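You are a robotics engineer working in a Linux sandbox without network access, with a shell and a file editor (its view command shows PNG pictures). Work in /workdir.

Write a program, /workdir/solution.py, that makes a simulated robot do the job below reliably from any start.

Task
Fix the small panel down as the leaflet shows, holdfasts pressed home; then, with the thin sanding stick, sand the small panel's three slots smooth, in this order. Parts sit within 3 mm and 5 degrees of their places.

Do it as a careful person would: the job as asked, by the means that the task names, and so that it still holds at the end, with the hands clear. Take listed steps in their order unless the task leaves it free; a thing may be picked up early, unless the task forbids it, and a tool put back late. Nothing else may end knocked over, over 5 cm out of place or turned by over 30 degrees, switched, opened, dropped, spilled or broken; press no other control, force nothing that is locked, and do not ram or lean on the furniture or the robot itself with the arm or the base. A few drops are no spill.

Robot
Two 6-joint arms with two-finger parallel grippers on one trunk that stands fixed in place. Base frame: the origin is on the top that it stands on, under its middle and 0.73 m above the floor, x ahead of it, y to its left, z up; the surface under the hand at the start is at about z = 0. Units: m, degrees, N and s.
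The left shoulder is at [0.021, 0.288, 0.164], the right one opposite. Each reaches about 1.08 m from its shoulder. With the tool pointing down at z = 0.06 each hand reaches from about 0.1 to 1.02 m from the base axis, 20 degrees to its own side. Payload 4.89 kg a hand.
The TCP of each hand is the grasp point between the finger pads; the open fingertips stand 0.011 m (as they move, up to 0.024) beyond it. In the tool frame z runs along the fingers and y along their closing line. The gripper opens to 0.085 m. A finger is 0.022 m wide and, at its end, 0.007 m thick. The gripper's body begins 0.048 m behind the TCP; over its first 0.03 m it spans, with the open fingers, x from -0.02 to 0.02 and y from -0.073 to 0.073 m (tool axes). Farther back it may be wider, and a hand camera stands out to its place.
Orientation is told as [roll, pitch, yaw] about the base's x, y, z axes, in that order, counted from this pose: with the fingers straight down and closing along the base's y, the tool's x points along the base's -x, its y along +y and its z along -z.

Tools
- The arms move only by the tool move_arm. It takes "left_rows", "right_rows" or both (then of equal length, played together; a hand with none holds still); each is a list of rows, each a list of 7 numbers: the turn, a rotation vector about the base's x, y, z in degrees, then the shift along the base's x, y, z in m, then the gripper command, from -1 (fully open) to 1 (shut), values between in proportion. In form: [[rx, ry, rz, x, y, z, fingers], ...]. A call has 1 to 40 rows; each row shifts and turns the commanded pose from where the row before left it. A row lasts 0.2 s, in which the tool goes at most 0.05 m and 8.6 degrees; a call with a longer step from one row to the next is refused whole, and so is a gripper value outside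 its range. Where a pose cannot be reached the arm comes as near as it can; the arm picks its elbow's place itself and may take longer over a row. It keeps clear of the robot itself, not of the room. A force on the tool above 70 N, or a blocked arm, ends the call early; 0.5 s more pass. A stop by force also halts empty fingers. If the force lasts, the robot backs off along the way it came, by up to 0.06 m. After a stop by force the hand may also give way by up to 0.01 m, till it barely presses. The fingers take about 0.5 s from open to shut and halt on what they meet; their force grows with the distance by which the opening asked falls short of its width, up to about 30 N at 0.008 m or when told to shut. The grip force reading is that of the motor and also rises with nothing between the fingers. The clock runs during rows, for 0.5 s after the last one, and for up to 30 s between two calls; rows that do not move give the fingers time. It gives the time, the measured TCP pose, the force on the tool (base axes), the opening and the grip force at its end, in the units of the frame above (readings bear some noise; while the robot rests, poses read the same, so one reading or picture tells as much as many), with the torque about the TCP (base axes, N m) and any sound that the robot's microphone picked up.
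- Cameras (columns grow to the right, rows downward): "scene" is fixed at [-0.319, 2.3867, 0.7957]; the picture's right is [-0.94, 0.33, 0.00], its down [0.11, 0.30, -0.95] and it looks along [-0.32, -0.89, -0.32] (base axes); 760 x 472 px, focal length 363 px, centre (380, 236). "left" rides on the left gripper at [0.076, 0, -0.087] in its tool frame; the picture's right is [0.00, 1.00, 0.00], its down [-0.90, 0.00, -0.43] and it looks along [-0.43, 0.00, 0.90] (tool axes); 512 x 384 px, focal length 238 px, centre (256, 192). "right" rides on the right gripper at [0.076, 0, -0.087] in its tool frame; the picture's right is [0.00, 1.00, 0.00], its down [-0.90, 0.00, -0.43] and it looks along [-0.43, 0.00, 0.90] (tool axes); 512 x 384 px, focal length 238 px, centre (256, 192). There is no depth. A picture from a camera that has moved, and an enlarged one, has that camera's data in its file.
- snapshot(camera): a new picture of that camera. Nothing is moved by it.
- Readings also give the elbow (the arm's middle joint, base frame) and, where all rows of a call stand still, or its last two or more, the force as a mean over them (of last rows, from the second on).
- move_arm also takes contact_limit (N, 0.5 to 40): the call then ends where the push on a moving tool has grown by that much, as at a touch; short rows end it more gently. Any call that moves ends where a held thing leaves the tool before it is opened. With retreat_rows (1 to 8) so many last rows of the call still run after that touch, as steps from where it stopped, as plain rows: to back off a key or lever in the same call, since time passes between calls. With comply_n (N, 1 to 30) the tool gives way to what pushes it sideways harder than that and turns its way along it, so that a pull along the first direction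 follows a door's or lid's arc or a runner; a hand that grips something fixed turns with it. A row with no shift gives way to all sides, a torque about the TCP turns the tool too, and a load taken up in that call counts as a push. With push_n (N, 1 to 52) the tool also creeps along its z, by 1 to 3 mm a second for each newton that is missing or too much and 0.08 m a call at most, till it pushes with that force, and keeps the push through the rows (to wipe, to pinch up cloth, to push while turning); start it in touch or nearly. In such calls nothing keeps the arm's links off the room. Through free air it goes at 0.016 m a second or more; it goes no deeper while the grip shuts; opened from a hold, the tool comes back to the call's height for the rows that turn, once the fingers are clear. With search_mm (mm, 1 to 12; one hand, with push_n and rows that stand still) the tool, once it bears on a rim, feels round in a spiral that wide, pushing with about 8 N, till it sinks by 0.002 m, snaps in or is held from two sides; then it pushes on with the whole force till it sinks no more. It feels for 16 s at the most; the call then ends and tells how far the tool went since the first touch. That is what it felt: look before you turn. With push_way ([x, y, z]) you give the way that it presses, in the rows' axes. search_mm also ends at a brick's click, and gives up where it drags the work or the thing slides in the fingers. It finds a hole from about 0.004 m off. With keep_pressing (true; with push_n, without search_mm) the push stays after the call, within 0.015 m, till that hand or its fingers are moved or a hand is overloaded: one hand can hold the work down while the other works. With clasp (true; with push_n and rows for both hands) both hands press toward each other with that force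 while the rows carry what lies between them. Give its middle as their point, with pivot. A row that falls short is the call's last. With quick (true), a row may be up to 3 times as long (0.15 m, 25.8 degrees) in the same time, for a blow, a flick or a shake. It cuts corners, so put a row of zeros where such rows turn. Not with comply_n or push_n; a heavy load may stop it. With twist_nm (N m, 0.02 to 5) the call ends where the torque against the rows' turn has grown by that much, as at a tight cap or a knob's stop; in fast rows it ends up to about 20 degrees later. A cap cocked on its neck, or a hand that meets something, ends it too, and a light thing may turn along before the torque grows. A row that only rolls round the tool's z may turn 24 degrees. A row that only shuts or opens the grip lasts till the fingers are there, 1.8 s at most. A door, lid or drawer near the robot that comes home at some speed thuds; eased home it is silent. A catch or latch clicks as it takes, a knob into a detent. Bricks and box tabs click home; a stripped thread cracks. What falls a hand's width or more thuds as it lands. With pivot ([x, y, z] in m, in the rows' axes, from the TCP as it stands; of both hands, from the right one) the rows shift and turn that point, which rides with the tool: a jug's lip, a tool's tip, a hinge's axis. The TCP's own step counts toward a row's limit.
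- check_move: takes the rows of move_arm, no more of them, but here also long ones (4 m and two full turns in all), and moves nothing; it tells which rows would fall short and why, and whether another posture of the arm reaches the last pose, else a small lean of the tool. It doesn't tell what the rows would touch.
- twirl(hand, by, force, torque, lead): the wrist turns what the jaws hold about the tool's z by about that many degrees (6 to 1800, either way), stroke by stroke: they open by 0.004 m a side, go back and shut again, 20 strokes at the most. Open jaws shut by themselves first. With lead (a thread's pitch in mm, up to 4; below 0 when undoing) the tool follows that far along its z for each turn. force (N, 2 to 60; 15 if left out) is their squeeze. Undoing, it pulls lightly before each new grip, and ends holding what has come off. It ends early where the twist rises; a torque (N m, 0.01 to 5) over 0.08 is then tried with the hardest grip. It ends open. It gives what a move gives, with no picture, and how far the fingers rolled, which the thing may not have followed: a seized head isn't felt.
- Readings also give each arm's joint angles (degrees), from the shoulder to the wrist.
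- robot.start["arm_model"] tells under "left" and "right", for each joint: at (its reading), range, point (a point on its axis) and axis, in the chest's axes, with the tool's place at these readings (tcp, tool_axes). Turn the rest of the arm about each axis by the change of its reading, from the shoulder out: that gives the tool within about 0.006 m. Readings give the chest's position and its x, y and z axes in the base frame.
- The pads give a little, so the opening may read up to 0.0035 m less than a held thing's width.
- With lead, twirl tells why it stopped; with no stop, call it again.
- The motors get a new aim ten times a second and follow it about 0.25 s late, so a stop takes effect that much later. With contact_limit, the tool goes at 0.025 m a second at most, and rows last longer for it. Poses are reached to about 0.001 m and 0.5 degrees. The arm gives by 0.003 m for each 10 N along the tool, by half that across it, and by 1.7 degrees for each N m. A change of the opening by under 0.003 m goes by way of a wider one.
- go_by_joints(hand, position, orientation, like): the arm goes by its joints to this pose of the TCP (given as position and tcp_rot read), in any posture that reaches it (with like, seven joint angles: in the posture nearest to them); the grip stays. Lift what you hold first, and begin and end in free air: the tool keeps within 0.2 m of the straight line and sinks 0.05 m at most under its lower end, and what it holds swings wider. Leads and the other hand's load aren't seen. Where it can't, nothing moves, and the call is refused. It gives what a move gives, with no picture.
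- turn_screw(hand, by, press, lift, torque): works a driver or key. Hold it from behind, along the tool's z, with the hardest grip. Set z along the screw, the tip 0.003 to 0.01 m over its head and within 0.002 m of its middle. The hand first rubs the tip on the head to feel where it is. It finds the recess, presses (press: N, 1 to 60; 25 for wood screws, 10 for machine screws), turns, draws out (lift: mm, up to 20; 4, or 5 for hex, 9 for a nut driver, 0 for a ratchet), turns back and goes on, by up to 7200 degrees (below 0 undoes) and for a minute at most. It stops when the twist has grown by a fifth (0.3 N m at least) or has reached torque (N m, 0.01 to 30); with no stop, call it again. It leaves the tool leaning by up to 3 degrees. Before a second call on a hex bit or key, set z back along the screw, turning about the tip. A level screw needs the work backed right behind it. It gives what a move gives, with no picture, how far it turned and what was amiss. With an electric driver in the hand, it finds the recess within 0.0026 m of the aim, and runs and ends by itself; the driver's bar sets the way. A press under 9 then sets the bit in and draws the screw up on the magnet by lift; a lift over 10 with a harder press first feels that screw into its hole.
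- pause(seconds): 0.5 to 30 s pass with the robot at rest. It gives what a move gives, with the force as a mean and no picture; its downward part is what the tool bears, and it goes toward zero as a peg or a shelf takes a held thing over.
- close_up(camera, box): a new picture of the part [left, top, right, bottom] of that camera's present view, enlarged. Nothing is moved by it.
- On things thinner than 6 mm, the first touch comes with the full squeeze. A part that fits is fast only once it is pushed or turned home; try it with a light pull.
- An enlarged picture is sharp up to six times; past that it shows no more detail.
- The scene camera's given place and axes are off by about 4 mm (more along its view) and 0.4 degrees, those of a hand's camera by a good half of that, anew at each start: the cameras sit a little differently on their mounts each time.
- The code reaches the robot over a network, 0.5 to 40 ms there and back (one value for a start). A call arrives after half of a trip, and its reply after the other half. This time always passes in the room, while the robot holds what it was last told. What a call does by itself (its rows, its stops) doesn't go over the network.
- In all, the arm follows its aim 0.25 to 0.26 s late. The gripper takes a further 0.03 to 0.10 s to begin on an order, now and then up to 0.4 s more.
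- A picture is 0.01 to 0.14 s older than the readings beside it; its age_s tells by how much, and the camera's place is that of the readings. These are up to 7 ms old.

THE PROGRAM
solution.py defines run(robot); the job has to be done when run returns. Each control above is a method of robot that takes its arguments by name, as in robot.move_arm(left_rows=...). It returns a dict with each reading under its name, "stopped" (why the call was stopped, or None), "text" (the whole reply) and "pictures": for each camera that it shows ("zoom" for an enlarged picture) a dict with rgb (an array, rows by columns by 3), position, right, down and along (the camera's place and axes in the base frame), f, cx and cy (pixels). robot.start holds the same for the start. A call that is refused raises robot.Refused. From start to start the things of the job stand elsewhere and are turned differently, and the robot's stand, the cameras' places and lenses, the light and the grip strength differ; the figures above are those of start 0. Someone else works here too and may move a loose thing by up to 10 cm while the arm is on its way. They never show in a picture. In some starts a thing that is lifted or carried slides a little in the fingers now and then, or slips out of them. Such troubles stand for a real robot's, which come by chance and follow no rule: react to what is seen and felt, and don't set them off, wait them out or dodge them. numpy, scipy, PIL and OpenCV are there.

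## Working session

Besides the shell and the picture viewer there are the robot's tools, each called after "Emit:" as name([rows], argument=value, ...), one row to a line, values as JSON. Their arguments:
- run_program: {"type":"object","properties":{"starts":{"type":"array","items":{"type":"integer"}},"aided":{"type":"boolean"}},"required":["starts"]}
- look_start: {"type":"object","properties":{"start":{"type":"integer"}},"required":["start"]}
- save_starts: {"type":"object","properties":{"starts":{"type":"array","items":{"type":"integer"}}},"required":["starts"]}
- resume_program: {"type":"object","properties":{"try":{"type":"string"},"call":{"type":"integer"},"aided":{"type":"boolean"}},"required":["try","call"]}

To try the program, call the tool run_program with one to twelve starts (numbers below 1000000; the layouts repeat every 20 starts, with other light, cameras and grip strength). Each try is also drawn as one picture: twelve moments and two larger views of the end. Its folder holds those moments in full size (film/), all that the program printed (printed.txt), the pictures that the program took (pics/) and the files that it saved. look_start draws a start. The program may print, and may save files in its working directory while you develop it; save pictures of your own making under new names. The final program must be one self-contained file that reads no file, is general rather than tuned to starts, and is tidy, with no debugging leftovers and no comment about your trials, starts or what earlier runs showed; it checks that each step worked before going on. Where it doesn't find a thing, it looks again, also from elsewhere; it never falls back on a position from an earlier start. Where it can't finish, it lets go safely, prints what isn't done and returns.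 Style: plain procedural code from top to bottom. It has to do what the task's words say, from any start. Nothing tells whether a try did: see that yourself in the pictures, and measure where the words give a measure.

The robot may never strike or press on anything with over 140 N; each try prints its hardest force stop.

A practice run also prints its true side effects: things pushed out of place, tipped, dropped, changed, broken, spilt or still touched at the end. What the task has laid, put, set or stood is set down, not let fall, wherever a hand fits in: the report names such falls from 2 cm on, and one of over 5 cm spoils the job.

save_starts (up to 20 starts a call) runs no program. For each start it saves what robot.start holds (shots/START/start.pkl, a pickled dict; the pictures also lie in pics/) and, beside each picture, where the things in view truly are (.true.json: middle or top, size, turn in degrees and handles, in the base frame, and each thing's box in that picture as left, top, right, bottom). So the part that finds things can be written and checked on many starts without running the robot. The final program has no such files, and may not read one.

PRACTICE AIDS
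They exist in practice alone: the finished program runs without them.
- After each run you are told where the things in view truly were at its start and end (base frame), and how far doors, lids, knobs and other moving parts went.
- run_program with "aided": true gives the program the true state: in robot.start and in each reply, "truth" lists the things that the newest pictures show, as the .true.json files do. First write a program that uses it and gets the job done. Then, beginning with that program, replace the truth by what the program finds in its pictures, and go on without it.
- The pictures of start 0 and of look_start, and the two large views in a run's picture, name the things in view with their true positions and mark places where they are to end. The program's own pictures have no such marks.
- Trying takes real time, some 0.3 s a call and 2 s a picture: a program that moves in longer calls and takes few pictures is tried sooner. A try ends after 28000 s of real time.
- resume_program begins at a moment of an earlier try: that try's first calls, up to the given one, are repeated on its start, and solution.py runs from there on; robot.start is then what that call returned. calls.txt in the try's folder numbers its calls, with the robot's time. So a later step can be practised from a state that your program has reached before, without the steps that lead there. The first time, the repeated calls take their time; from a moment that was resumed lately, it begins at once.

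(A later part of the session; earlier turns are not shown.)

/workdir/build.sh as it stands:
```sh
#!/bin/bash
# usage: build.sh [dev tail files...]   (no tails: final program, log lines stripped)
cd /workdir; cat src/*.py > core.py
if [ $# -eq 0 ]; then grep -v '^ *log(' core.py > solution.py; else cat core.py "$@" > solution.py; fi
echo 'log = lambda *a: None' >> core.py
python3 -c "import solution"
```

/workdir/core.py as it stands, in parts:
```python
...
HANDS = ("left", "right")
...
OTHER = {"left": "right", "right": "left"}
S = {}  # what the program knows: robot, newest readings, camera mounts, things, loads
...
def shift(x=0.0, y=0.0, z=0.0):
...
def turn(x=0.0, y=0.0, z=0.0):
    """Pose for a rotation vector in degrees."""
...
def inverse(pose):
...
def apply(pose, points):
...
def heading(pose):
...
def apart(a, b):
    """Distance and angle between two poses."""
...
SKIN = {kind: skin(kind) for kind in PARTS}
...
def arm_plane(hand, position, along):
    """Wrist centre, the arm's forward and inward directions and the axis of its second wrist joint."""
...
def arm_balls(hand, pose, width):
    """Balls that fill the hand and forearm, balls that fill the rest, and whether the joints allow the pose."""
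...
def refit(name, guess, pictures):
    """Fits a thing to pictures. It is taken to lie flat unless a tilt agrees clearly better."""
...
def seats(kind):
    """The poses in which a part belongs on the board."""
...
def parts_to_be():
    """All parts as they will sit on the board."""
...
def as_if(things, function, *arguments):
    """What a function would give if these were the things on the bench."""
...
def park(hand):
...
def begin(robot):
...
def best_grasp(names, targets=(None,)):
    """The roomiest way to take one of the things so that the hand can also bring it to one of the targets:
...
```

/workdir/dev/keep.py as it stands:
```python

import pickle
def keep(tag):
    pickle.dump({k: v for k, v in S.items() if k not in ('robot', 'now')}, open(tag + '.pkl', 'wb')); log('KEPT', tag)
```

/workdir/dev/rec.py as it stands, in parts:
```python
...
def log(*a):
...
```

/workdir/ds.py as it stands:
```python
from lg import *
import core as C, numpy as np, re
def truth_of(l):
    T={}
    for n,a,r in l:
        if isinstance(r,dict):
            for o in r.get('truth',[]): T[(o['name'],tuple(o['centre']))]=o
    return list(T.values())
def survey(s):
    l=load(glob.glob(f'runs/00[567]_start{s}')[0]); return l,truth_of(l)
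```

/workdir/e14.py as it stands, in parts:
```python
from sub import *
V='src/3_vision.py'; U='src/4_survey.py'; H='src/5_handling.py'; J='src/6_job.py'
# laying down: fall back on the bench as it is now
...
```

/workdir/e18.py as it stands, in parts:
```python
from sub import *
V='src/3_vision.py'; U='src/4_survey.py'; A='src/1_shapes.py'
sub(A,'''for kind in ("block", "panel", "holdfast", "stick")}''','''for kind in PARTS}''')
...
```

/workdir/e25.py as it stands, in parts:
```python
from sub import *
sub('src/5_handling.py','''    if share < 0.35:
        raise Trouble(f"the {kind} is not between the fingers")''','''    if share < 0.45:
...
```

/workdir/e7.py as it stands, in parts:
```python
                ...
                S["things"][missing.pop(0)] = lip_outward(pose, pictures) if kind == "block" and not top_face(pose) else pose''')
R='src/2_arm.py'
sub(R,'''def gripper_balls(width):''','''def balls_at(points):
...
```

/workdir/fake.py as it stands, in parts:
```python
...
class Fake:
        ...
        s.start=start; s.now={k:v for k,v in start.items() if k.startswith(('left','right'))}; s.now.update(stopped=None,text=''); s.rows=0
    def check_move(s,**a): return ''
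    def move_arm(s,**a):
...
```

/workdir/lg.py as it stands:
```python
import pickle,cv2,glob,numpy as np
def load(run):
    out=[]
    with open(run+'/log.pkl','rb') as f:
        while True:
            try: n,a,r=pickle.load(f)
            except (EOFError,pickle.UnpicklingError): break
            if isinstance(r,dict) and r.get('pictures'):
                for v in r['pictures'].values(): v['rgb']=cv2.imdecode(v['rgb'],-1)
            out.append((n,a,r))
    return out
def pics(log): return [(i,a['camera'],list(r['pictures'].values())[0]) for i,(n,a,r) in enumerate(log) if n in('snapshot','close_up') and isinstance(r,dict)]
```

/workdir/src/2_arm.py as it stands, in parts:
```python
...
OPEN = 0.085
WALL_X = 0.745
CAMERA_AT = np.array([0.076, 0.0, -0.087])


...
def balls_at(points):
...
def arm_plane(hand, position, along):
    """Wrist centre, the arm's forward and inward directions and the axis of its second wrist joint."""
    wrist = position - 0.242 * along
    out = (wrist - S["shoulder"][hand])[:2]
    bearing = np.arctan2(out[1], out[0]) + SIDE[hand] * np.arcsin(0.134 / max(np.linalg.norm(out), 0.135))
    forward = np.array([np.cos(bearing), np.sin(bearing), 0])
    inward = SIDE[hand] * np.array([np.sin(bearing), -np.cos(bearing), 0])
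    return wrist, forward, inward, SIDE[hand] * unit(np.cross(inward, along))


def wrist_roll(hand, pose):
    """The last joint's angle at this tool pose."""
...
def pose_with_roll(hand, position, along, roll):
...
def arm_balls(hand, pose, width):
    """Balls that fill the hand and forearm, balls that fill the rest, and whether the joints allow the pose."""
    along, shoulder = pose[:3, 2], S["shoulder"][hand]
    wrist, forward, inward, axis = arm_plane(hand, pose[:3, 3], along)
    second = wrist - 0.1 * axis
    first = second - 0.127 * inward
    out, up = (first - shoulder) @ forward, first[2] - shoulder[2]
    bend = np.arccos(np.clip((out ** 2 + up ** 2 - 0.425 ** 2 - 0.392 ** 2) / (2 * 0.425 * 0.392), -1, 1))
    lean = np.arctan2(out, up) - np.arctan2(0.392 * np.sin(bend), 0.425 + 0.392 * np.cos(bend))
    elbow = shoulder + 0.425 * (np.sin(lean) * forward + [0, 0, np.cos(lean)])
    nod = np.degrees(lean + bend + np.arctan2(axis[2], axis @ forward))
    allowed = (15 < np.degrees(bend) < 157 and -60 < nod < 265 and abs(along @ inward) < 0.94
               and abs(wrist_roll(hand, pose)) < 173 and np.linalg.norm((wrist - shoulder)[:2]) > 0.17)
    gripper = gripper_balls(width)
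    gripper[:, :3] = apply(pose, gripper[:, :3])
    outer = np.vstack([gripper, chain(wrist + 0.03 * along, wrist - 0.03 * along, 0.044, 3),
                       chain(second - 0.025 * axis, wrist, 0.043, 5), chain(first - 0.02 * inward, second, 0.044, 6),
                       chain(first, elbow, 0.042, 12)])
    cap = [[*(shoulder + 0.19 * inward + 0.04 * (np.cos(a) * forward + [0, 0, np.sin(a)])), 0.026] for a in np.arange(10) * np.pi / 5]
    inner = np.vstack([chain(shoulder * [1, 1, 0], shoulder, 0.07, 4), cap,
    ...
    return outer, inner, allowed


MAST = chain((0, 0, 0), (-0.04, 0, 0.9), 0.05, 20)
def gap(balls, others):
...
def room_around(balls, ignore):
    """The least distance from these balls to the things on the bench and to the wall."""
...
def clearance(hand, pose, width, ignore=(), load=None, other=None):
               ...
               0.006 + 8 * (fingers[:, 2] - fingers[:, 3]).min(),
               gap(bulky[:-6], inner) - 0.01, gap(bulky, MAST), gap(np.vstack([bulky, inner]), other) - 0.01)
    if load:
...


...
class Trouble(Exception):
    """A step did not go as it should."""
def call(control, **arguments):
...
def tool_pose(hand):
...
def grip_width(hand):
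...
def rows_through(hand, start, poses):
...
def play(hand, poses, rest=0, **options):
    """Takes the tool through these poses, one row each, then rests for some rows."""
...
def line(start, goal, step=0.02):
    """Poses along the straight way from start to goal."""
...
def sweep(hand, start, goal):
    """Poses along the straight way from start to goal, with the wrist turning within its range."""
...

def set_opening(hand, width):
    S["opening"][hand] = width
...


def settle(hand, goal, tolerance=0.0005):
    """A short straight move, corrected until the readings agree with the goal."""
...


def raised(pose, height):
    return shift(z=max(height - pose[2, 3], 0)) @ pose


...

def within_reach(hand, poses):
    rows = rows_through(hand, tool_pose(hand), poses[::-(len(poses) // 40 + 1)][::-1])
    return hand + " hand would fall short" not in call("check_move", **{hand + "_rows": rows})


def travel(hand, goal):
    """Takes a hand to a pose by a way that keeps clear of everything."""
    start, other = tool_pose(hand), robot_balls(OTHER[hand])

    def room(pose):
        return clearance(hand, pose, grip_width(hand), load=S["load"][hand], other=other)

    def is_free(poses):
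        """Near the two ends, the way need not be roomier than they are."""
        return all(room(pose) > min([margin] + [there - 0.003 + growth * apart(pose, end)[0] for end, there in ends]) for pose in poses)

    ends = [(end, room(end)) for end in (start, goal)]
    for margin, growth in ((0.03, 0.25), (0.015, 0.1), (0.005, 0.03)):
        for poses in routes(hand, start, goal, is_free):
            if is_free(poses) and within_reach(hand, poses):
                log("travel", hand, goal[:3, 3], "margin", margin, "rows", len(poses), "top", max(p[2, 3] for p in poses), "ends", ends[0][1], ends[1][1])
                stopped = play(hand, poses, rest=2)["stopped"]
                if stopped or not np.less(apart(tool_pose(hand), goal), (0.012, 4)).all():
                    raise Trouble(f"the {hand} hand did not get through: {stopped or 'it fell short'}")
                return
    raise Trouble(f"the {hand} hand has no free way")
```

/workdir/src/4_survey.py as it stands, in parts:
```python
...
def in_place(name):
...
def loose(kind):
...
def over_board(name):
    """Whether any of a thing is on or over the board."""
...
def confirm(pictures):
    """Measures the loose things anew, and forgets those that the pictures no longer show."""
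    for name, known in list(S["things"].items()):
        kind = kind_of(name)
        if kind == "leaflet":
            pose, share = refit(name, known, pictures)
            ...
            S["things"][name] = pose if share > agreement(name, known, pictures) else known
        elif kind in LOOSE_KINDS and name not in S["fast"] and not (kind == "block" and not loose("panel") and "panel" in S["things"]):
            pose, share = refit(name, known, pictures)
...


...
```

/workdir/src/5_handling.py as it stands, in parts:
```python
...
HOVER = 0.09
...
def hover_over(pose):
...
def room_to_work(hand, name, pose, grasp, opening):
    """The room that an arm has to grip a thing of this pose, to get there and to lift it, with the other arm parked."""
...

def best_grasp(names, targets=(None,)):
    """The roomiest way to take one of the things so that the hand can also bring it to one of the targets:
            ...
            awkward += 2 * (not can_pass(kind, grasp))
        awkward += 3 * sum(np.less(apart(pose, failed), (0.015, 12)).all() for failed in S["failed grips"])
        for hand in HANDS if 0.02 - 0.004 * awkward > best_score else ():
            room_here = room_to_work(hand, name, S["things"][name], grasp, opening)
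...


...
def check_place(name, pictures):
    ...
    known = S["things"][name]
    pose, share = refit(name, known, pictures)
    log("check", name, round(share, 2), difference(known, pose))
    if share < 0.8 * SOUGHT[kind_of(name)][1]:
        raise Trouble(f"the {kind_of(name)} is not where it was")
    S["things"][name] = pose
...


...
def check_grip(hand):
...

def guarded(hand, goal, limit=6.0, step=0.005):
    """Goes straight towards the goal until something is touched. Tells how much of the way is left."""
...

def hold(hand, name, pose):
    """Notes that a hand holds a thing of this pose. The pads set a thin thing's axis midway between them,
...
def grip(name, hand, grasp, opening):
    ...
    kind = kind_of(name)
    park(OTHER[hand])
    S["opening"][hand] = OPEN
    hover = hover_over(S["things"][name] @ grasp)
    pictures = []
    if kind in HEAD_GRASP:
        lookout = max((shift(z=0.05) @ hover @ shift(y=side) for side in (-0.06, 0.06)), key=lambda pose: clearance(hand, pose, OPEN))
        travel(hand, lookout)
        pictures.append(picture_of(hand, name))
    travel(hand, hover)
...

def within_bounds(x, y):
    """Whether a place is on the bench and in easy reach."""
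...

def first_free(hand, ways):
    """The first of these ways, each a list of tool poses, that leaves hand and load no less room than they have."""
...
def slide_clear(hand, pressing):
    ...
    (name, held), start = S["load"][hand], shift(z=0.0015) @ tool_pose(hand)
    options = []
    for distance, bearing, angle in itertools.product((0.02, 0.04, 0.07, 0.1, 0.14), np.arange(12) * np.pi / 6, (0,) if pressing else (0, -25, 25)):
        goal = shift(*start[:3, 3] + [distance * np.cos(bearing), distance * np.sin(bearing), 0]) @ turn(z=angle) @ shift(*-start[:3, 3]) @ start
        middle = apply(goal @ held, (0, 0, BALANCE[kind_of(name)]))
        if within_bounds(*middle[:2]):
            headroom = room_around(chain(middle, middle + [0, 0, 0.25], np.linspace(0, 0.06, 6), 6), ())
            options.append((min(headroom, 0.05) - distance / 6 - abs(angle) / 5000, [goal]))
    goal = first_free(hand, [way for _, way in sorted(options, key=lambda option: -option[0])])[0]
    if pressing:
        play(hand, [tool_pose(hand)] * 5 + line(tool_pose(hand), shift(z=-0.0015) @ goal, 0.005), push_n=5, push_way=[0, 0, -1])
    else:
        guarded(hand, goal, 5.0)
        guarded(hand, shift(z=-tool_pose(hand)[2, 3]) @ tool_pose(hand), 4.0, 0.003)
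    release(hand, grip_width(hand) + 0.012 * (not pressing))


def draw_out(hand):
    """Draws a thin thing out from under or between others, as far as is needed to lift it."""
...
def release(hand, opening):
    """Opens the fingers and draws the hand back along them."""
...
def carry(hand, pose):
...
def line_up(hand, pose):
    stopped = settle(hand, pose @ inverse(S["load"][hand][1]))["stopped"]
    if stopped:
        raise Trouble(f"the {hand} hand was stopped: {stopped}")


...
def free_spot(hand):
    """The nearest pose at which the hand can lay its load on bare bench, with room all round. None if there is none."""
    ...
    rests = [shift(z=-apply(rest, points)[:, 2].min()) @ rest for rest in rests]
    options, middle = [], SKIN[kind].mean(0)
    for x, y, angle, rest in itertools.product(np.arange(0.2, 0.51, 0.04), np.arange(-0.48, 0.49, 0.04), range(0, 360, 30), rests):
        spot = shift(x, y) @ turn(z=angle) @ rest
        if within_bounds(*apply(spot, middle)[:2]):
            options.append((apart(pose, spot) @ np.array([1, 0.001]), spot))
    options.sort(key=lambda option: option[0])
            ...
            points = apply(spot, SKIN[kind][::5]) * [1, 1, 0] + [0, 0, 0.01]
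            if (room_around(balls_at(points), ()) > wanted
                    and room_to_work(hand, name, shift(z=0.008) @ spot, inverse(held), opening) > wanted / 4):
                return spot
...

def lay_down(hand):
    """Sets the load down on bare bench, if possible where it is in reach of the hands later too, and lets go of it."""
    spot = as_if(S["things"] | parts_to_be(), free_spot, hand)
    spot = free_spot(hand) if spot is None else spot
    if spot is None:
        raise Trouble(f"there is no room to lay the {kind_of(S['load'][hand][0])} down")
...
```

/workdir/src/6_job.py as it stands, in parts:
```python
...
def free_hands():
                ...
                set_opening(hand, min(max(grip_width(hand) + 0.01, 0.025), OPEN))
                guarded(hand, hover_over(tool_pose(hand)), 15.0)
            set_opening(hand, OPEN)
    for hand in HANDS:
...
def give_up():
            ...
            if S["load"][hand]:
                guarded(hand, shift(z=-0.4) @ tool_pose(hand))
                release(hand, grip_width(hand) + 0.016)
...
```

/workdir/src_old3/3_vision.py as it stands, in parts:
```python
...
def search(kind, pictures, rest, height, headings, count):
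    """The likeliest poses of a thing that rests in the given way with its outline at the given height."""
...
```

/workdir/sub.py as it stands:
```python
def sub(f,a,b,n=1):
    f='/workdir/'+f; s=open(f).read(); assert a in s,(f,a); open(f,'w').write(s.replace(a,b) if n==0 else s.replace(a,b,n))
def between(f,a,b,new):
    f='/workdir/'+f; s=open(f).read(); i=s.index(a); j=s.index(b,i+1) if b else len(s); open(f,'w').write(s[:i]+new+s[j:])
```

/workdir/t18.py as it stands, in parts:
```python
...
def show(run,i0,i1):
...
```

```bash
cd /workdir; cat > e26.py <<'EOF'
from sub import *
sub('src/2_arm.py','''and abs(along @ inward) < 0.94
               and abs(wrist_roll(hand, pose)) < 173 and np.linalg.norm((wrist - shoulder)[:2]) > 0.17)''',
'''and -0.82 < along @ inward < 0.94
               and abs(wrist_roll(hand, pose)) < 173 and np.linalg.norm((wrist - shoulder)[:2]) > 0.19 and wrist[0] > 0)''')
sub('src/2_arm.py','gap(bulky, MAST), gap(','gap(bulky, MAST) - 0.015, gap(')
sub('src/2_arm.py','''def set_opening(hand, width):''','''def within_reach(hand, poses):
    rows = rows_through(hand, tool_pose(hand), poses[::-(len(poses) // 40 + 1)][::-1])
    return hand + " hand would fall short" not in call("check_move", **{hand + "_rows": rows})


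def go_straight(hand, goal, step, **options):
    """Takes the tool straight to the goal, if the arm can follow. Tells why it was stopped, if it was."""
    poses = line(tool_pose(hand), goal, step)
    if apart(tool_pose(hand), goal)[0] > 0.005 and not within_reach(hand, poses):
        raise Trouble(f"the {hand} hand cannot reach that far")
    return play(hand, poses, rest=2, **options)["stopped"]


def straight(hand, goal, step=0.012):
    stopped = go_straight(hand, goal, step)
    if stopped:
        raise Trouble(f"the {hand} hand was stopped: {stopped}")


def guarded(hand, goal, limit=6.0, step=0.005):
    """Goes straight towards the goal until something is touched. Tells how much of the way is left."""
    go_straight(hand, goal, step, contact_limit=limit)
    return apart(tool_pose(hand), goal)[0]


def set_opening(hand, width):''')
between('src/2_arm.py','''def within_reach(hand, poses):
    rows = rows_through(hand, tool_pose(hand), poses[::-(len(poses) // 40 + 1)][::-1])
    return hand + " hand would fall short" not in call("check_move", **{hand + "_rows": rows})


def travel''','def travel','')
between('src/2_arm.py','def settle(','def raised(','''def settle(hand, goal):
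    """A short straight move, corrected until the readings agree with the goal."""
    for _ in range(4):
        straight(hand, goal, 0.02)
        if np.less(apart(tool_pose(hand), goal), (0.0005, 0.25)).all():
            break


''')
between('src/5_handling.py','def guarded(','def hold(','')
sub('src/5_handling.py','''    stopped = settle(hand, pose @ inverse(S["load"][hand][1]))["stopped"]
    if stopped:
        raise Trouble(f"the {hand} hand was stopped: {stopped}")
''','''    settle(hand, pose @ inverse(S["load"][hand][1]))
''')
sub('src/6_job.py','''                guarded(hand, hover_over(tool_pose(hand)), 15.0)
''','''                back = hover_over(tool_pose(hand))
                guarded(hand, back if within_reach(hand, [back]) else shift(z=HOVER) @ tool_pose(hand), 15.0)
''')
sub('src/6_job.py','guarded(hand, shift(z=-0.4) @ tool_pose(hand))','guarded(hand, shift(z=-tool_pose(hand)[2, 3]) @ tool_pose(hand))')
sub('src/4_survey.py','''    """Measures the loose things anew, and forgets those that the pictures no longer show."""
''','''    """Measures the loose things anew, and forgets those that the pictures no longer show.
    Blocks on their pins are left as they are while the panel may be covering them."""
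    covered = "panel" not in S["things"] or over_board("panel")
''')
sub('src/4_survey.py','''not (kind == "block" and not loose("panel") and "panel" in S["things"])''','''not (kind == "block" and covered and in_place(name))''')
sub('src/5_handling.py','''    pose, share = refit(name, known, pictures)
    log("check",''','''    pose, share = refit(name, known, pictures)
    if name == "stick":  # its four sides look nearly alike
        pose = min((pose @ turn(z=angle) for angle in range(0, 360, 90)), key=lambda turned: apart(turned, known)[1])
    log("check",''')
EOF
python3 e26.py; ./build.sh dev/keep.py dev/rec.py; grep -n "settle(\|def within_reach\|def travel" src/*.py; sed -n '/^def sweep/,/^def raised/p' src/2_arm.py | tail -48
```

```text
src/2_arm.py:198:def within_reach(hand, poses):
src/2_arm.py:229:def settle(hand, goal):
src/2_arm.py:268:def travel(hand, goal):
src/5_handling.py:205:    settle(hand, hover_over(goal))
src/5_handling.py:209:    settle(hand, tool_pose(hand) @ shift(z=-0.0012) if S["now"]["stopped"] else goal @ shift(z=deeper))
src/5_handling.py:308:    settle(hand, pose @ inverse(S["load"][hand][1]))
src/5_handling.py:429:    settle(taker, hover_over(goal))
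src/5_handling.py:433:    settle(taker, goal)
src/6_job.py:75:    settle(hand, shift(z=0.012) @ top)
                 for t in np.arange(1, count + 1) / count]
        excess = max(np.divide(apart(a, b), (0.035, 7.5)).max() for a, b in zip([start] + poses, poses))
        if excess <= 1:
            return poses
        count = int(count * excess) + 1
    return None


def within_reach(hand, poses):
    rows = rows_through(hand, tool_pose(hand), poses[::-(len(poses) // 40 + 1)][::-1])
    return hand + " hand would fall short" not in call("check_move", **{hand + "_rows": rows})


def go_straight(hand, goal, step, **options):
    """Takes the tool straight to the goal, if the arm can follow. Tells why it was stopped, if it was."""
    poses = line(tool_pose(hand), goal, step)
    if apart(tool_pose(hand), goal)[0] > 0.005 and not within_reach(hand, poses):
        raise Trouble(f"the {hand} hand cannot reach that far")
    return play(hand, poses, rest=2, **options)["stopped"]


def straight(hand, goal, step=0.012):
    stopped = go_straight(hand, goal, step)
    if stopped:
        raise Trouble(f"the {hand} hand was stopped: {stopped}")


def guarded(hand, goal, limit=6.0, step=0.005):
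    """Goes straight towards the goal until something is touched. Tells how much of the way is left."""
    go_straight(hand, goal, step, contact_limit=limit)
    return apart(tool_pose(hand), goal)[0]


def set_opening(hand, width):
    S["opening"][hand] = width
    play(hand, [tool_pose(hand)], rest=3)
    return grip_width(hand)


def settle(hand, goal):
    """A short straight move, corrected until the readings agree with the goal."""
    for _ in range(4):
        straight(hand, goal, 0.02)
        if np.less(apart(tool_pose(hand), goal), (0.0005, 0.25)).all():
            break


def raised(pose, height):
```

```bash
cd /workdir; sed -i "s/def check_move(s,\*\*a): return ''/def check_move(s,**a): return {}/" fake.py; (python3 fake.py 0 1 2 3 4 5 6 7 8 9 > o1.txt 2>&1 & python3 fake.py 10 11 13 14 15 16 17 18 19 > o2.txt 2>&1; wait); cat o1.txt o2.txt; ls v/things*.pkl | wc -l
```

```text
0 |part r0/18 |part r0/19 |part l14/15 |hold r0/19 M8 P19 |hold l0/1 r15/-6 M8 m15 P19 |sand r0/19 |insp OK 24s
1 |part r0/14 |part r0/19 |part l15/15 |hold l1/18 M10 P19 |hold r29/11 M10 P19 |sand r0/19 |insp OK 18s
2 |part r0/19 |part r29/13 |part l15/15 |hold r30/11 M10 P19 |hold r30/-9 r9/-12 M8 P19 |sand r0/19 |insp OK 41s
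3 |part r0/19 |part r44/8 LAY DOWN |part r0/19 |part l15/15 |hold r0/19 M8 P19 |hold r9/15 M8 P19 |sand r0/18 |insp OK 13s
4 |move r0/18 LAY DOWN |part r14/12 |part r15/16 |part l0/17 |hold r1/19 M8 P19 |hold r0/9 r0/8 M8 P19 |sand r0/18 |insp OK 18s
5 |part r0/19 |part NONE TROUBLE there is no way to grip the block in set_part move_aside take 18s
6 |part r14/17 |part r15/14 |part l0/19 |hold r0/17 M8 P19 |hold r14/14 M8 P19 |sand r0/19 |insp OK 11s
7 |move r0/15 LAY DOWN |part r0/18 |part r14/17 |part l0/19 |hold r0/18 M8 P19 |hold r0/18 M8 P19 |sand r0/18 |insp OK 14s
8 |move r3/9 LAY DOWN |part l0/19 |part r30/-7 |part l0/10 |hold r0/19 r0/17 M8 P19 |hold r28/-14 r0/15 M8 P19 |sand r0/18 |insp OK 74s
9 |part r0/19 |part r14/17 |part l15/15 |hold r0/18 M8 P19 |hold r0/6 M8 P19 |sand r0/19 |insp OK 11s
10 |part r0/19 |part r15/17 |part l0/19 |hold r0/18 M8 P19 |hold r0/18 M8 P19 |sand r0/19 |insp OK 10s
11 |part r0/19 |part r0/19 |move r28/-4 LAY DOWN |part l0/18 |hold r0/19 M10 P19 |hold r12/11 M8 P19 |sand r0/19 |insp OK 24s
13 |part r0/14 |part r14/17 |part l0/18 |hold r0/19 M8 P19 |hold r0/18 M8 P19 |sand r0/19 |insp OK 12s
14 |part r15/10 |part r0/19 |part l0/13 |hold r15/10 r0/10 M8 P19 |hold r1/-5 l0/-5 M8 P19 |sand r0/19 |insp OK 53s
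15 |part r0/19 |part r57/-4 |move l15/14 LAY DOWN |part l0/19 |hold r0/19 M8 P19 |hold r0/19 M8 P19 |sand r0/18 |insp OK 14s
16 |part r0/17 |part r15/11 |part l0/19 |hold r0/19 M8 P19 |hold l0/18 M13 P19 |sand r0/19 |insp w75 OK 13s
17 |part r0/19 |part r15/17 |part l0/19 |hold l0/18 M13 P19 |hold r0/18 M8 P19 |sand r0/19 |insp OK 10s
18 |part r0/19 |part r14/17 |part l0/19 |hold r0/19 l0/17 M8 P19 |hold r14/-4 M8 P19 |sand r0/18 |insp OK 28s
19 |part r0/19 |part r44/5 |part l0/18 |hold r0/18 M8 P19 |hold l0/13 M8 P19 |sand r0/19 |insp OK 14s
20
```

```bash
cd /workdir; cat > t43.py <<'EOF'
from off import *
import sys,importlib.util
src=''.join(open('src_old6/'+f).read() for f in sorted(__import__('os').listdir('src_old6')))+'\nlog=lambda *a:None\n'
import types; O=types.ModuleType('O'); exec(src,O.__dict__)
st=load('runs/005_start0')[0][2]
for s in map(int,sys.argv[1:]):
    T=pickle.load(open(f'v/things{s}.pkl','rb'))[0]
    O.S.update({'things':T,'failed grips':[],'shoulder':{h:np.add(st["arm_model"][h]["point"][0],st["chest position"]) for h in O.HANDS}})
    for n in ('block','block 2'):
        sc,b=O.best_grasp([n],O.seats('block'))
        sc,b=(sc,b) if b else O.best_grasp([n])
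        name,h,g,op,t=b; there=T[n]@g
        for tag,p in (('at',there),('hover',O.hover_over(there)),('lift',O.shift(z=.026)@there)):
            w,f,inw,ax=O.arm_plane(h,p[:3,3],p[:3,2]); o,inn,ok=O.arm_balls(h,p,op); bk=o[o[:,3]>.01]
            print(s,n,T[n][:2,3],h,tag,'score %.3f'%sc,'wrist',w.round(3),'mast %.3f'%O.gap(bk,O.MAST),'a.in %.2f'%(p[:3,2]@inw),'axis %.3f'%np.linalg.norm((w-O.S['shoulder'][h])[:2]))
EOF
python3 t43.py 5 3 8 19 15 | grep -v lift
```

```text
5 block [ 0.1722 -0.288 ] right at score 0.006 wrist [-0.026 -0.143  0.175] mast 0.040 a.in -0.76 axis 0.290
5 block [ 0.1722 -0.288 ] right hover score 0.006 wrist [-0.087 -0.098  0.223] mast 0.031 a.in -0.66 axis 0.354
5 block 2 [ 0.2806 -0.1256] right at score 0.019 wrist [ 0.281 -0.126  0.289] mast 0.169 a.in 0.00 axis 0.368
5 block 2 [ 0.2806 -0.1256] right hover score 0.019 wrist [ 0.281 -0.126  0.379] mast 0.172 a.in 0.00 axis 0.368
3 block [ 0.1169 -0.2635] right at score 0.008 wrist [ 0.283 -0.222  0.218] mast 0.178 a.in 0.01 axis 0.298
3 block [ 0.1169 -0.2635] right hover score 0.008 wrist [ 0.345 -0.206  0.282] mast 0.206 a.in 0.01 axis 0.356
3 block 2 [ 0.2214 -0.1098] right at score 0.019 wrist [ 0.221 -0.11   0.289] mast 0.118 a.in 0.00 axis 0.350
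3 block 2 [ 0.2214 -0.1098] right hover score 0.019 wrist [ 0.221 -0.11   0.379] mast 0.121 a.in 0.00 axis 0.350
8 block [ 0.1662 -0.275 ] right at score 0.010 wrist [ 0.057 -0.156  0.257] mast 0.063 a.in -0.48 axis 0.264
8 block [ 0.1662 -0.275 ] right hover score 0.010 wrist [ 0.027 -0.123  0.335] mast 0.024 a.in -0.44 axis 0.299
8 block 2 [ 0.1893 -0.0857] left at score 0.019 wrist [ 0.189 -0.086  0.289] mast 0.050 a.in 0.00 axis 0.522
8 block 2 [ 0.1893 -0.0857] left hover score 0.019 wrist [ 0.189 -0.086  0.379] mast 0.054 a.in 0.00 axis 0.522
19 block [ 0.1987 -0.3408] right at score 0.006 wrist [ 0.381 -0.434  0.175] mast 0.330 a.in -0.00 axis 0.322
19 block [ 0.1987 -0.3408] right hover score 0.006 wrist [ 0.449 -0.469  0.223] mast 0.363 a.in -0.00 axis 0.392
19 block 2 [ 0.2568 -0.2173] right at score 0.019 wrist [ 0.257 -0.217  0.289] mast 0.200 a.in -0.00 axis 0.283
19 block 2 [ 0.2568 -0.2173] right hover score 0.019 wrist [ 0.257 -0.217  0.379] mast 0.203 a.in -0.00 axis 0.283
15 block [ 0.1215 -0.2778] right at score -0.004 wrist [ 0.327 -0.282  0.175] mast 0.207 a.in 0.03 axis 0.300
15 block [ 0.1215 -0.2778] right hover score -0.004 wrist [ 0.403 -0.283  0.223] mast 0.259 a.in 0.02 axis 0.369
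15 block 2 [ 0.2916 -0.1501] right at score 0.019 wrist [ 0.292 -0.15   0.289] mast 0.190 a.in -0.00 axis 0.356
15 block 2 [ 0.2916 -0.1501] right hover score 0.019 wrist [ 0.292 -0.15   0.379] mast 0.193 a.in -0.00 axis 0.356
```

```bash
cd /workdir; python3 - <<'EOF'
from sub import *
sub('src/2_arm.py',' > 0.19 and wrist[0] > 0)',' > 0.19)')
EOF
cat > dev/probe.py <<'EOF'

def run(robot):
    import pickle
    begin(robot)
    for h in HANDS: park(h)
    rng = np.random.default_rng(1); out = []
    hand = "right"; start = tool_pose(hand)
    while len(out) < 260:
        pos = np.array([rng.uniform(0.08, 0.3), rng.uniform(-0.35, 0.05), rng.uniform(0.02, 0.25)])
        tilt, az = np.radians(rng.uniform(0, 75)), rng.uniform(-np.pi, np.pi)
        along = np.array([np.sin(tilt) * np.cos(az), np.sin(tilt) * np.sin(az), -np.cos(tilt)])
        goal = pose_with_roll(hand, pos, along, rng.uniform(-160, 160))
        o, inner, ok = arm_balls(hand, goal, OPEN); b = o[o[:, 3] > 0.01]
        if not ok or not (-0.04 < min(gap(b, MAST), gap(b[:-6], inner)) < 0.02): continue
        poses = sweep(hand, start, goal)
        if poses is None or len(poses) > 40: continue
        out.append((poses, call("check_move", right_rows=rows_through(hand, start, poses))["text"]))
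    pickle.dump((dict(S["shoulder"]), out), open("probe.pkl", "wb"))
EOF
./build.sh dev/probe.py dev/rec.py
```

```text
(no output)
```

Emit:
run_program(starts=[0])

```text
start 0: the program ran to its end; ended at 24 s after 266 calls; force stops 0; side effects: none; picture: runs/026_start0/film.png
truly, at the start (base frame, m): bearer block middle [0.234, -0.114, 0.032], turned -112.0 degrees; bearer block middle [0.297, -0.23, 0.032], turned -91.0 degrees; small panel middle [0.271, 0.441, 0.01], turned -68.0 degrees; holdfast middle [0.539, -0.067, 0.009], turned 161.0 degrees; holdfast middle [0.324, -0.32, 0.009], turned -99.0 degrees; thin sanding stick middle [0.482, -0.165, 0.108], turned -132.0 degrees; leaflet middle [0.576, 0.24, 0.133], turned -95.0 degrees; tool stand middle [0.515, -0.233, 0.025], turned -55.0 degrees; leaflet middle [0.644, -0.725, 0.133], turned -90.0 degrees
truly, at the end (base frame, m): bearer block middle [0.234, -0.114, 0.032], turned -112.0 degrees; bearer block middle [0.297, -0.23, 0.032], turned -91.0 degrees; small panel middle [0.271, 0.441, 0.01], turned -68.0 degrees; holdfast middle [0.539, -0.067, 0.009], turned 161.0 degrees; holdfast middle [0.324, -0.32, 0.009], turned -99.0 degrees; thin sanding stick middle [0.482, -0.165, 0.108], turned -132.0 degrees; leaflet middle [0.576, 0.24, 0.133], turned -95.0 degrees
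```

```bash
cd /workdir; cat > t44.py <<'EOF'
from off import *
import re,collections
sh,out=pickle.load(open('runs/026_start0/probe.pkl','rb')); S['shoulder']=sh
def g(p):
    o,inn,ok=C.arm_balls('right',p,C.OPEN); b=o[o[:,3]>.01]
    D=np.linalg.norm(b[:,None,:3]-C.MAST[:,:3],axis=2)-b[:,3:]-C.MAST[:,3]; i,j=np.unravel_index(D.argmin(),D.shape)
    return D.min(),C.gap(b[:-6],inn),b[i,2],len(b)-i
ok=[];bad=collections.defaultdict(list)
for poses,t in out:
    m=re.search(r'\(row (\d+): ([^;]*);',t)
    k=int(m[1])-1 if m else len(poses)
    if k: ok.append(np.min([g(p)[:2] for p in poses[:k]],0))
    if m: bad[m[2]].append(g(poses[k]))
ok=np.array(ok); print('passed: lowest mast',np.sort(ok[:,0])[:12],'\n lowest self',np.sort(ok[:,1])[:12])
for why,v in bad.items():
    v=np.array(v); print(why,len(v)); v=v[np.argsort(-v[:,:2].min(1))]; print(v[:10])
EOF
python3 t44.py
```

```text
passed: lowest mast [-0.0727 -0.0665 -0.0552 -0.0523 -0.039  -0.0389 -0.0389 -0.0385 -0.0385 -0.038  -0.0367 -0.0351] 
 lowest self [-0.001  -0.0006  0.0005  0.004   0.0047  0.008   0.0097  0.01    0.0121  0.0149  0.0155  0.0162]
the arm would meet the robot's body 74
[[ 0.2391  0.0476  0.3444 42.    ]
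 [ 0.2422  0.0473  0.5707  1.    ]
 [ 0.2798  0.0466  0.5584  1.    ]
 [ 0.2506  0.0466  0.568   1.    ]
 [ 0.2662  0.0459  0.2647 33.    ]
 [ 0.2203  0.0455  0.5175  1.    ]
 [ 0.2781  0.0438  0.5549  1.    ]
 [ 0.2019  0.0436  0.5049  1.    ]
 [ 0.2658  0.0433  0.2512 40.    ]
 [ 0.2041  0.0429  0.5592  1.    ]]
the arm would meet the other arm 4
[[ 0.0122  0.1119  0.4973 23.    ]
 [ 0.0043  0.1119  0.1314 30.    ]
 [-0.0003  0.1119  0.4498 23.    ]
 [-0.0078  0.1119  0.1992 33.    ]]
```

```bash
cd /workdir; cat > t44.py <<'EOF'
from off import *
import re,collections
sh,out=pickle.load(open('runs/026_start0/probe.pkl','rb')); S['shoulder']=sh
def g(p):
    o,inn,ok=C.arm_balls('right',p,C.OPEN); b=o[o[:,3]>.01]
    D=np.linalg.norm(b[:,None,:3]-C.MAST[:,:3],axis=2)-b[:,3:]-C.MAST[:,3]; i,j=np.unravel_index(D.argmin(),D.shape)
    first=o[-12,:3]; bend=np.degrees(np.arccos(np.clip((np.sum((first-sh['right'])**2)-.425**2-.392**2)/(2*.425*.392),-1,1)))
    return D.min(),C.gap(b[:-6],inn),ok,bend,*b[i,:3]
ok=[];bad=[]
for poses,t in out:
    m=re.search(r'\(row (\d+): ([^;]*); short by ([\d.]+)',t)
    k=int(m[1])-1 if m else len(poses)
    ok+=[g(p) for p in poses[:k]]
    if m: bad.append(g(poses[k])+(float(m[3]),))
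ok=np.array(ok); bad=np.array(bad)
print('passed near the mast'); a=ok[ok[:,0]<0.0]
for lo,hi in((0,.12),(.12,.2),(.2,.3),(.3,.45),(.45,1)): z=a[(a[:,6]>=lo)&(a[:,6]<hi)]; print(lo,hi,len(z),np.sort(z[:,0])[:3])
print('passed max bend',np.sort(ok[:,3])[-5:])
b=bad[bad[:,2]>0]; print('failed though allowed',len(b)); b=b[np.argsort(-np.minimum(b[:,0]-.015,b[:,1]-.01))]; print(b[:16].round(3))
EOF
python3 t44.py
```

```text
passed near the mast
0 0.12 1 [-0.0262]
0.12 0.2 24 [-0.0333 -0.0302 -0.0246]
0.2 0.3 47 [-0.039  -0.0389 -0.0385]
0.3 0.45 112 [-0.0727 -0.0665 -0.0643]
0.45 1 14 [-0.0385 -0.026  -0.0243]
passed max bend [158.2636 158.7119 159.1291 159.1674 159.1785]
failed though allowed 69
[[  0.239   0.048   1.    130.329   0.18   -0.241   0.344   0.016]
 [  0.242   0.047   1.    131.087  -0.029  -0.334   0.571   0.007]
 [  0.28    0.047   1.    132.054  -0.089  -0.366   0.558   0.003]
 [  0.251   0.047   1.    132.655  -0.046  -0.342   0.568   0.003]
 [  0.266   0.046   1.    132.047   0.181  -0.271   0.265   0.007]
 [  0.22    0.045   1.    129.715  -0.137  -0.291   0.518   0.007]
 [  0.278   0.044   1.    132.612  -0.097  -0.363   0.555   0.015]
 [  0.202   0.044   1.    130.743  -0.143  -0.268   0.505   0.011]
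 [  0.266   0.043   1.    133.488   0.16   -0.286   0.251   0.007]
 [  0.204   0.043   1.    131.133  -0.035  -0.296   0.559   0.014]
 [  0.237   0.043   1.    133.354  -0.025  -0.329   0.57    0.005]
 [  0.227   0.042   1.    133.629  -0.159  -0.288   0.503   0.006]
 [  0.265   0.042   1.    132.108   0.155  -0.286   0.266   0.015]
 [  0.265   0.041   1.    133.404  -0.026  -0.357   0.575   0.011]
 [  0.285   0.041   1.    134.571   0.185  -0.295   0.301   0.015]
 [  0.189   0.04    1.    129.221  -0.095  -0.272   0.531   0.011]]
```

```bash
cd /workdir; cat > e27.py <<'EOF'
from sub import *
sub('src/2_arm.py','gap(bulky, MAST) - 0.015','gap(bulky, MAST) - 0.01')
sub('src/5_handling.py','''        awkward += 3 * sum(np.less(apart(pose, failed), (0.015, 12)).all() for failed in S["failed grips"])
''','''        awkward += 3 * failures_near(pose)
''')
sub('src/5_handling.py','''def best_grasp(names''','''def failures_near(tool):
    """How often gripping or letting go has gone wrong at about this tool pose."""
    return sum(np.less(apart(tool, failed), (0.015, 12)).all() for failed in S["failed poses"])


def best_grasp(names''')
sub('src/5_handling.py','S["failed grips"]','S["failed poses"]',0)
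sub('src/4_survey.py','"failed grips"','"failed poses"')
sub('src/5_handling.py','''        if within_bounds(*apply(spot, middle)[:2]):
''','''        wrist = apply(spot @ inverse(held), (0, 0, -WRIST - HOVER))
        if within_bounds(*apply(spot, middle)[:2]) and wrist[0] > 0.1:
''')
sub('src/5_handling.py','''            if (room_around(balls_at(points), ()) > wanted
''','''            if (room_around(balls_at(points), ()) > wanted and not failures_near(spot @ inverse(held))
''')
sub('src/5_handling.py','''    park(OTHER[hand])
    carry(hand, shift(z=0.06) @ spot)
    guarded(hand, shift(z=-0.07) @ tool_pose(hand))
    check_grip(hand)
    release(hand, grip_width(hand) + 0.016)
''','''    park(OTHER[hand])
    S["failed poses"].append(spot @ inverse(S["load"][hand][1]))  # until it has worked
    carry(hand, shift(z=0.06) @ spot)
    guarded(hand, shift(z=-0.07) @ tool_pose(hand))
    check_grip(hand)
    release(hand, grip_width(hand) + 0.016)
    S["failed poses"].pop()
''')
sub('src/2_arm.py','wrist = position - 0.242 * along','wrist = position - WRIST * along')
sub('src/2_arm.py','WALL_X = 0.745\n','WALL_X = 0.745\nWRIST = 0.242  # the wrist centre lies so far behind the TCP\n')
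EOF
python3 e27.py; ./build.sh dev/keep.py dev/rec.py; (python3 fake.py 3 5 8 7 4 11 15 19 > o1.txt 2>&1 & python3 fake.py -t 0 1 2 3 6 9 10 13 > o2.txt 2>&1; wait); cat o1.txt o2.txt
```

```text
3 |part r0/19 |part r29/-2 |part l15/15 |hold r0/19 M8 P19 |hold r9/15 M8 P19 |sand r0/18 |insp OK 11s
5 |part r0/19 |part r58/6 LAY DOWN |part r0/13 |part l0/19 |hold r0/2 M8 P19 |hold r1/1 r0/1 M8 P19 |sand r0/19 |insp OK 54s
8 |move r3/9 LAY DOWN |part l0/19 |part r30/-2 |part l0/10 |hold r0/19 r0/17 M8 P19 |hold r28/-14 r0/15 M8 P19 |sand r0/18 |insp OK 59s
7 |move r0/15 LAY DOWN |part l0/19 |part r14/17 |part l0/19 |hold r0/18 M8 P19 |hold r0/18 M8 P19 |sand r0/18 |insp OK 10s
4 |move r0/18 LAY DOWN |part r14/12 |part r15/16 |part l0/17 |hold r1/19 M8 P19 |hold r0/9 r0/8 M8 P19 |sand r0/18 |insp OK 17s
11 |part r0/19 |part r0/19 |move r28/-4 LAY DOWN |part l0/18 |hold r0/19 M10 P19 |hold r12/11 M8 P19 |sand r0/19 |insp OK 21s
15 |part r0/19 |part r57/-4 |move l15/14 LAY DOWN |part l0/19 |hold r0/19 M8 P19 |hold r0/19 M8 P19 |sand r0/18 |insp OK 13s
19 |part r0/19 |part r44/5 |part l0/18 |hold r0/18 M8 P19 |hold l0/13 M8 P19 |sand r0/19 |insp OK 10s
0 T90 |turn r0/18 LAY DOWN face0 |part r0/19 |part r0/19 |part l14/15 |hold r0/19 M8 P19 |hold l0/1 r15/-6 M8 m15 P19 |sand r0/19 |insp OK 31s
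1 T180 |turn r0/19 LAY DOWN face270 |turn r0/18 LAY DOWN face0 |part r0/19 |part r0/18 |part l15/15 |hold l1/18 M10 P19 |hold r29/11 M10 P19 |sand r0/19 |insp OK 15s
2 T270 |turn r44/13 LAY DOWN face0 |part r0/19 |part r0/18 |part l15/15 |hold r30/11 M10 P19 |hold r30/-9 r9/-12 M8 P19 |sand r0/19 |insp OK 32s
3 T90 |turn r44/3 LAY DOWN m15 face0 |part r0/19 |part r0/19 |part l15/15 |hold r0/19 M8 P19 |hold r9/15 M8 P19 |sand r0/18 |insp OK 12s
6 T90 |turn r15/14 TROUBLE there is no room to lay the block down in turn_up move_aside lay_down 7s
9 T90 |turn r14/17 LAY DOWN face0 |part r0/19 |part r0/19 |part l15/15 |hold r0/18 M8 P19 |hold r0/6 M8 P19 |sand r0/19 |insp OK 15s
10 T180 |turn r15/17 LAY DOWN face270 |turn r0/19 LAY DOWN face0 |part r0/19 |part r0/19 |part l0/19 |hold r0/18 M8 P19 |hold r0/18 M8 P19 |sand r0/19 |insp OK 14s
13 T180 |turn r0/14 LAY DOWN face270 |turn l0/19 LAY DOWN face0 |part r0/19 |part l0/19 |part l0/18 |hold r0/19 M8 P19 |hold r0/18 M8 P19 |sand r0/19 |insp OK 12s
```

```bash
cd /workdir; sed 's/and wrist\[0\] > 0.1:/and wrist[0] > -1:/' core.py > /tmp/core_alt.py; cp core.py /tmp/core_keep.py; cp /tmp/core_alt.py core.py; python3 fake.py -t -v 6 2>&1 | head -12 | cut -c1-200; cp /tmp/core_keep.py core.py; python3 - <<'EOF'
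import pickle,numpy as np, core as C
T=pickle.load(open('v/things6.pkl','rb'))[0]
for n,p in T.items(): print(n,p[:3,3].round(3),round(C.heading(p)))
EOF
```

```text
travel left [0.398  0.48   0.4001] margin 0.03 rows 11 top 0.40009695139143586 ends 0.10185227000999962 0.10185227000999954
travel right [ 0.398  -0.48    0.4001] margin 0.03 rows 5 top 0.40009695139143586 ends 0.10185227000999957 0.10185227000999957
STEP ('turn_up', (['block'],))
grasp ('block', 'right', array([ 0.2156, -0.1432, -0.9659]), array([ 0.02 , -0.025,  0.025]), 0.068) 0.0141
travel right [ 0.1035 -0.1804  0.1399] margin 0.03 rows 30 top 0.39142484683345236 ends 0.10185227000999962 0.05212027325037922
check block 0.9 (array([0., 0., 0.]), array([0., 0., 0.]))
before closing 0.9
in hand block 0.9 (array([0., 0., 0.]), array([0., 0., 0.]))
6 T90 |turn r15/14 TROUBLE there is no room to lay the block down in turn_up move_aside lay_down 8s
board [ 0.335 -0.002  0.025] 0
leaflet [0.652 0.124 0.   ] -4
stand [ 0.455 -0.305 -0.   ] -90
stick [ 0.466 -0.231  0.008] -86
panel [0.384 0.378 0.   ] 20
block [ 0.14  -0.204  0.   ] 146
block 2 [ 0.268 -0.43   0.   ] -149
holdfast [ 0.637 -0.129  0.008] 12
holdfast 2 [ 0.451 -0.412  0.008] -50
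```

```bash
cd /workdir; cat > e28.py <<'EOF'
from sub import *
between('src/5_handling.py','''    options, middle = [], SKIN[kind].mean(0)
''','def lay_down(','''    options = []
    for x, y, angle, rest in itertools.product(np.arange(0.16, 0.51, 0.04), np.arange(-0.48, 0.49, 0.04), range(0, 360, 30), rests):
        spot = shift(x, y) @ turn(z=angle) @ rest
        middle, wrist = apply(spot, SKIN[kind].mean(0)), apply(spot @ inverse(held), (0, 0, -WRIST - HOVER))
        if on_the_bench(*middle[:2]) and wrist[0] > 0.05:
            options.append((apart(pose, spot) @ np.array([1, 0.001]), in_easy_reach(*middle[:2]), spot))
    options.sort(key=lambda option: option[0])
    for wanted, easy in ((0.06, True), (0.035, True), (0.015, True), (0.015, False)):
        for spot in (option[2] for option in options if option[1] == easy):
            points = apply(spot, SKIN[kind][::5]) * [1, 1, 0] + [0, 0, 0.01]
            if (room_around(balls_at(points), ()) > wanted and not failures_near(spot @ inverse(held))
                    and room_to_work(hand, name, shift(z=0.008) @ spot, inverse(held), opening) > wanted / 4):
                return spot
    return None


''')
between('src/5_handling.py','def within_bounds(','def first_free(','''def on_the_bench(x, y):
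    return 0.12 < x < 0.6 and abs(y - S["things"]["board"][1, 3]) < 0.52


def in_easy_reach(x, y):
    """Whether a place is far enough from trunk and shoulders to be reached from above."""
    return x > 0.19 and np.hypot(x - 0.06, abs(y) - 0.42) > 0.29


''')
sub('src/5_handling.py','        if within_bounds(*middle[:2]):','        if on_the_bench(*middle[:2]) and in_easy_reach(*middle[:2]):')
sub('src/5_handling.py','''    spot = as_if(S["things"] | parts_to_be(), free_spot, hand)
    spot = free_spot(hand) if spot is None else spot
''','''    spot = as_if(S["things"] | parts_to_be(), free_spot, hand)
    spot = free_spot(hand) if spot is None else spot
''')
EOF
python3 e28.py; ./build.sh dev/keep.py dev/rec.py; grep -n within_bounds src/*; (python3 fake.py -t 4 5 6 7 8 11 > o1.txt 2>&1 & python3 fake.py -t 14 15 16 17 18 19 > o2.txt 2>&1; wait); cat o1.txt o2.txt; for f in runs/01[4-9]_*/dev.txt runs/023_*/dev.txt; do awk '/STEP/{s=$3 $4} /TROUBLE.*(left the tool|slipped)/{print s}' $f; done | sort | uniq -c
```

```text
4 T180 |turn r29/15 LAY DOWN face270 |turn r0/19 LAY DOWN face0 |move r0/18 LAY DOWN |part r0/19 |part r15/16 |part l0/17 |hold r1/19 M8 P19 |hold r0/18 M8 P19 |sand r0/18 |insp OK 38s
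5 T270 |turn NONE TROUBLE there is no way to grip the block in turn_up move_aside take 1s
6 T90 |turn r15/14 LAY DOWN face0 |part r14/17 |part r15/12 |part l0/19 |hold r0/17 M8 P19 |hold r14/14 M8 P19 |sand r0/19 |insp OK 19s
7 T180 |turn l0/19 LAY DOWN face270 |turn r0/19 LAY DOWN face0 |move r0/15 LAY DOWN |part r0/19 |part r14/17 |part l0/19 |hold r0/19 M8 P19 |hold r0/18 M8 P19 |sand r0/18 |insp OK 22s
8 T270 |turn NONE TROUBLE there is no way to grip the block in turn_up move_aside take 1s
11 T270 |turn r0/19 LAY DOWN face0 |part l0/19 |part r0/19 |move r28/-4 LAY DOWN |part l0/18 |hold r0/19 M10 P19 |hold r12/11 M8 P19 |sand r0/19 |insp OK 32s
14 T270 |turn r15/16 LAY DOWN face0 |part r0/19 |part r0/15 |part l0/13 |hold r15/10 r0/10 M8 P19 |hold r1/-5 l0/-5 M8 P19 |sand r0/19 |insp OK 63s
15 T90 |turn r57/0 LAY DOWN m15 face0 |part r0/19 |part r0/19 |move l15/14 LAY DOWN |part l0/19 |hold r0/19 M8 P19 |hold r0/19 M8 P19 |sand r0/18 |insp OK 17s
16 T180 |turn r15/16 LAY DOWN face270 |turn r0/19 LAY DOWN face0 |part r0/19 |part r0/19 |part l0/19 |hold r0/19 M8 P19 |hold l0/18 M13 P19 |sand r0/19 |insp w75 OK 9s
17 T270 |turn r15/17 LAY DOWN face0 |part r0/17 |part r0/19 |part l0/19 |hold l0/18 M13 P19 |hold r0/18 M8 P19 |sand r0/19 |insp OK 16s
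18 T90 |turn r14/17 LAY DOWN face0 |part r0/19 |part r0/19 |part l0/19 |hold r0/19 l0/17 M8 P19 |hold r14/-4 M8 P19 |sand r0/18 |insp OK 30s
19 T180 |turn NONE TROUBLE there is no way to grip the block in turn_up move_aside take 1s
      2 
      1 ('sand',())
     10 ('set_holdfast',())
      6 ('set_part',('block',))
```

```bash
cd /workdir; ./build.sh dev/keep.py dev/drop.py dev/rec.py
```

```text
(no output)
```

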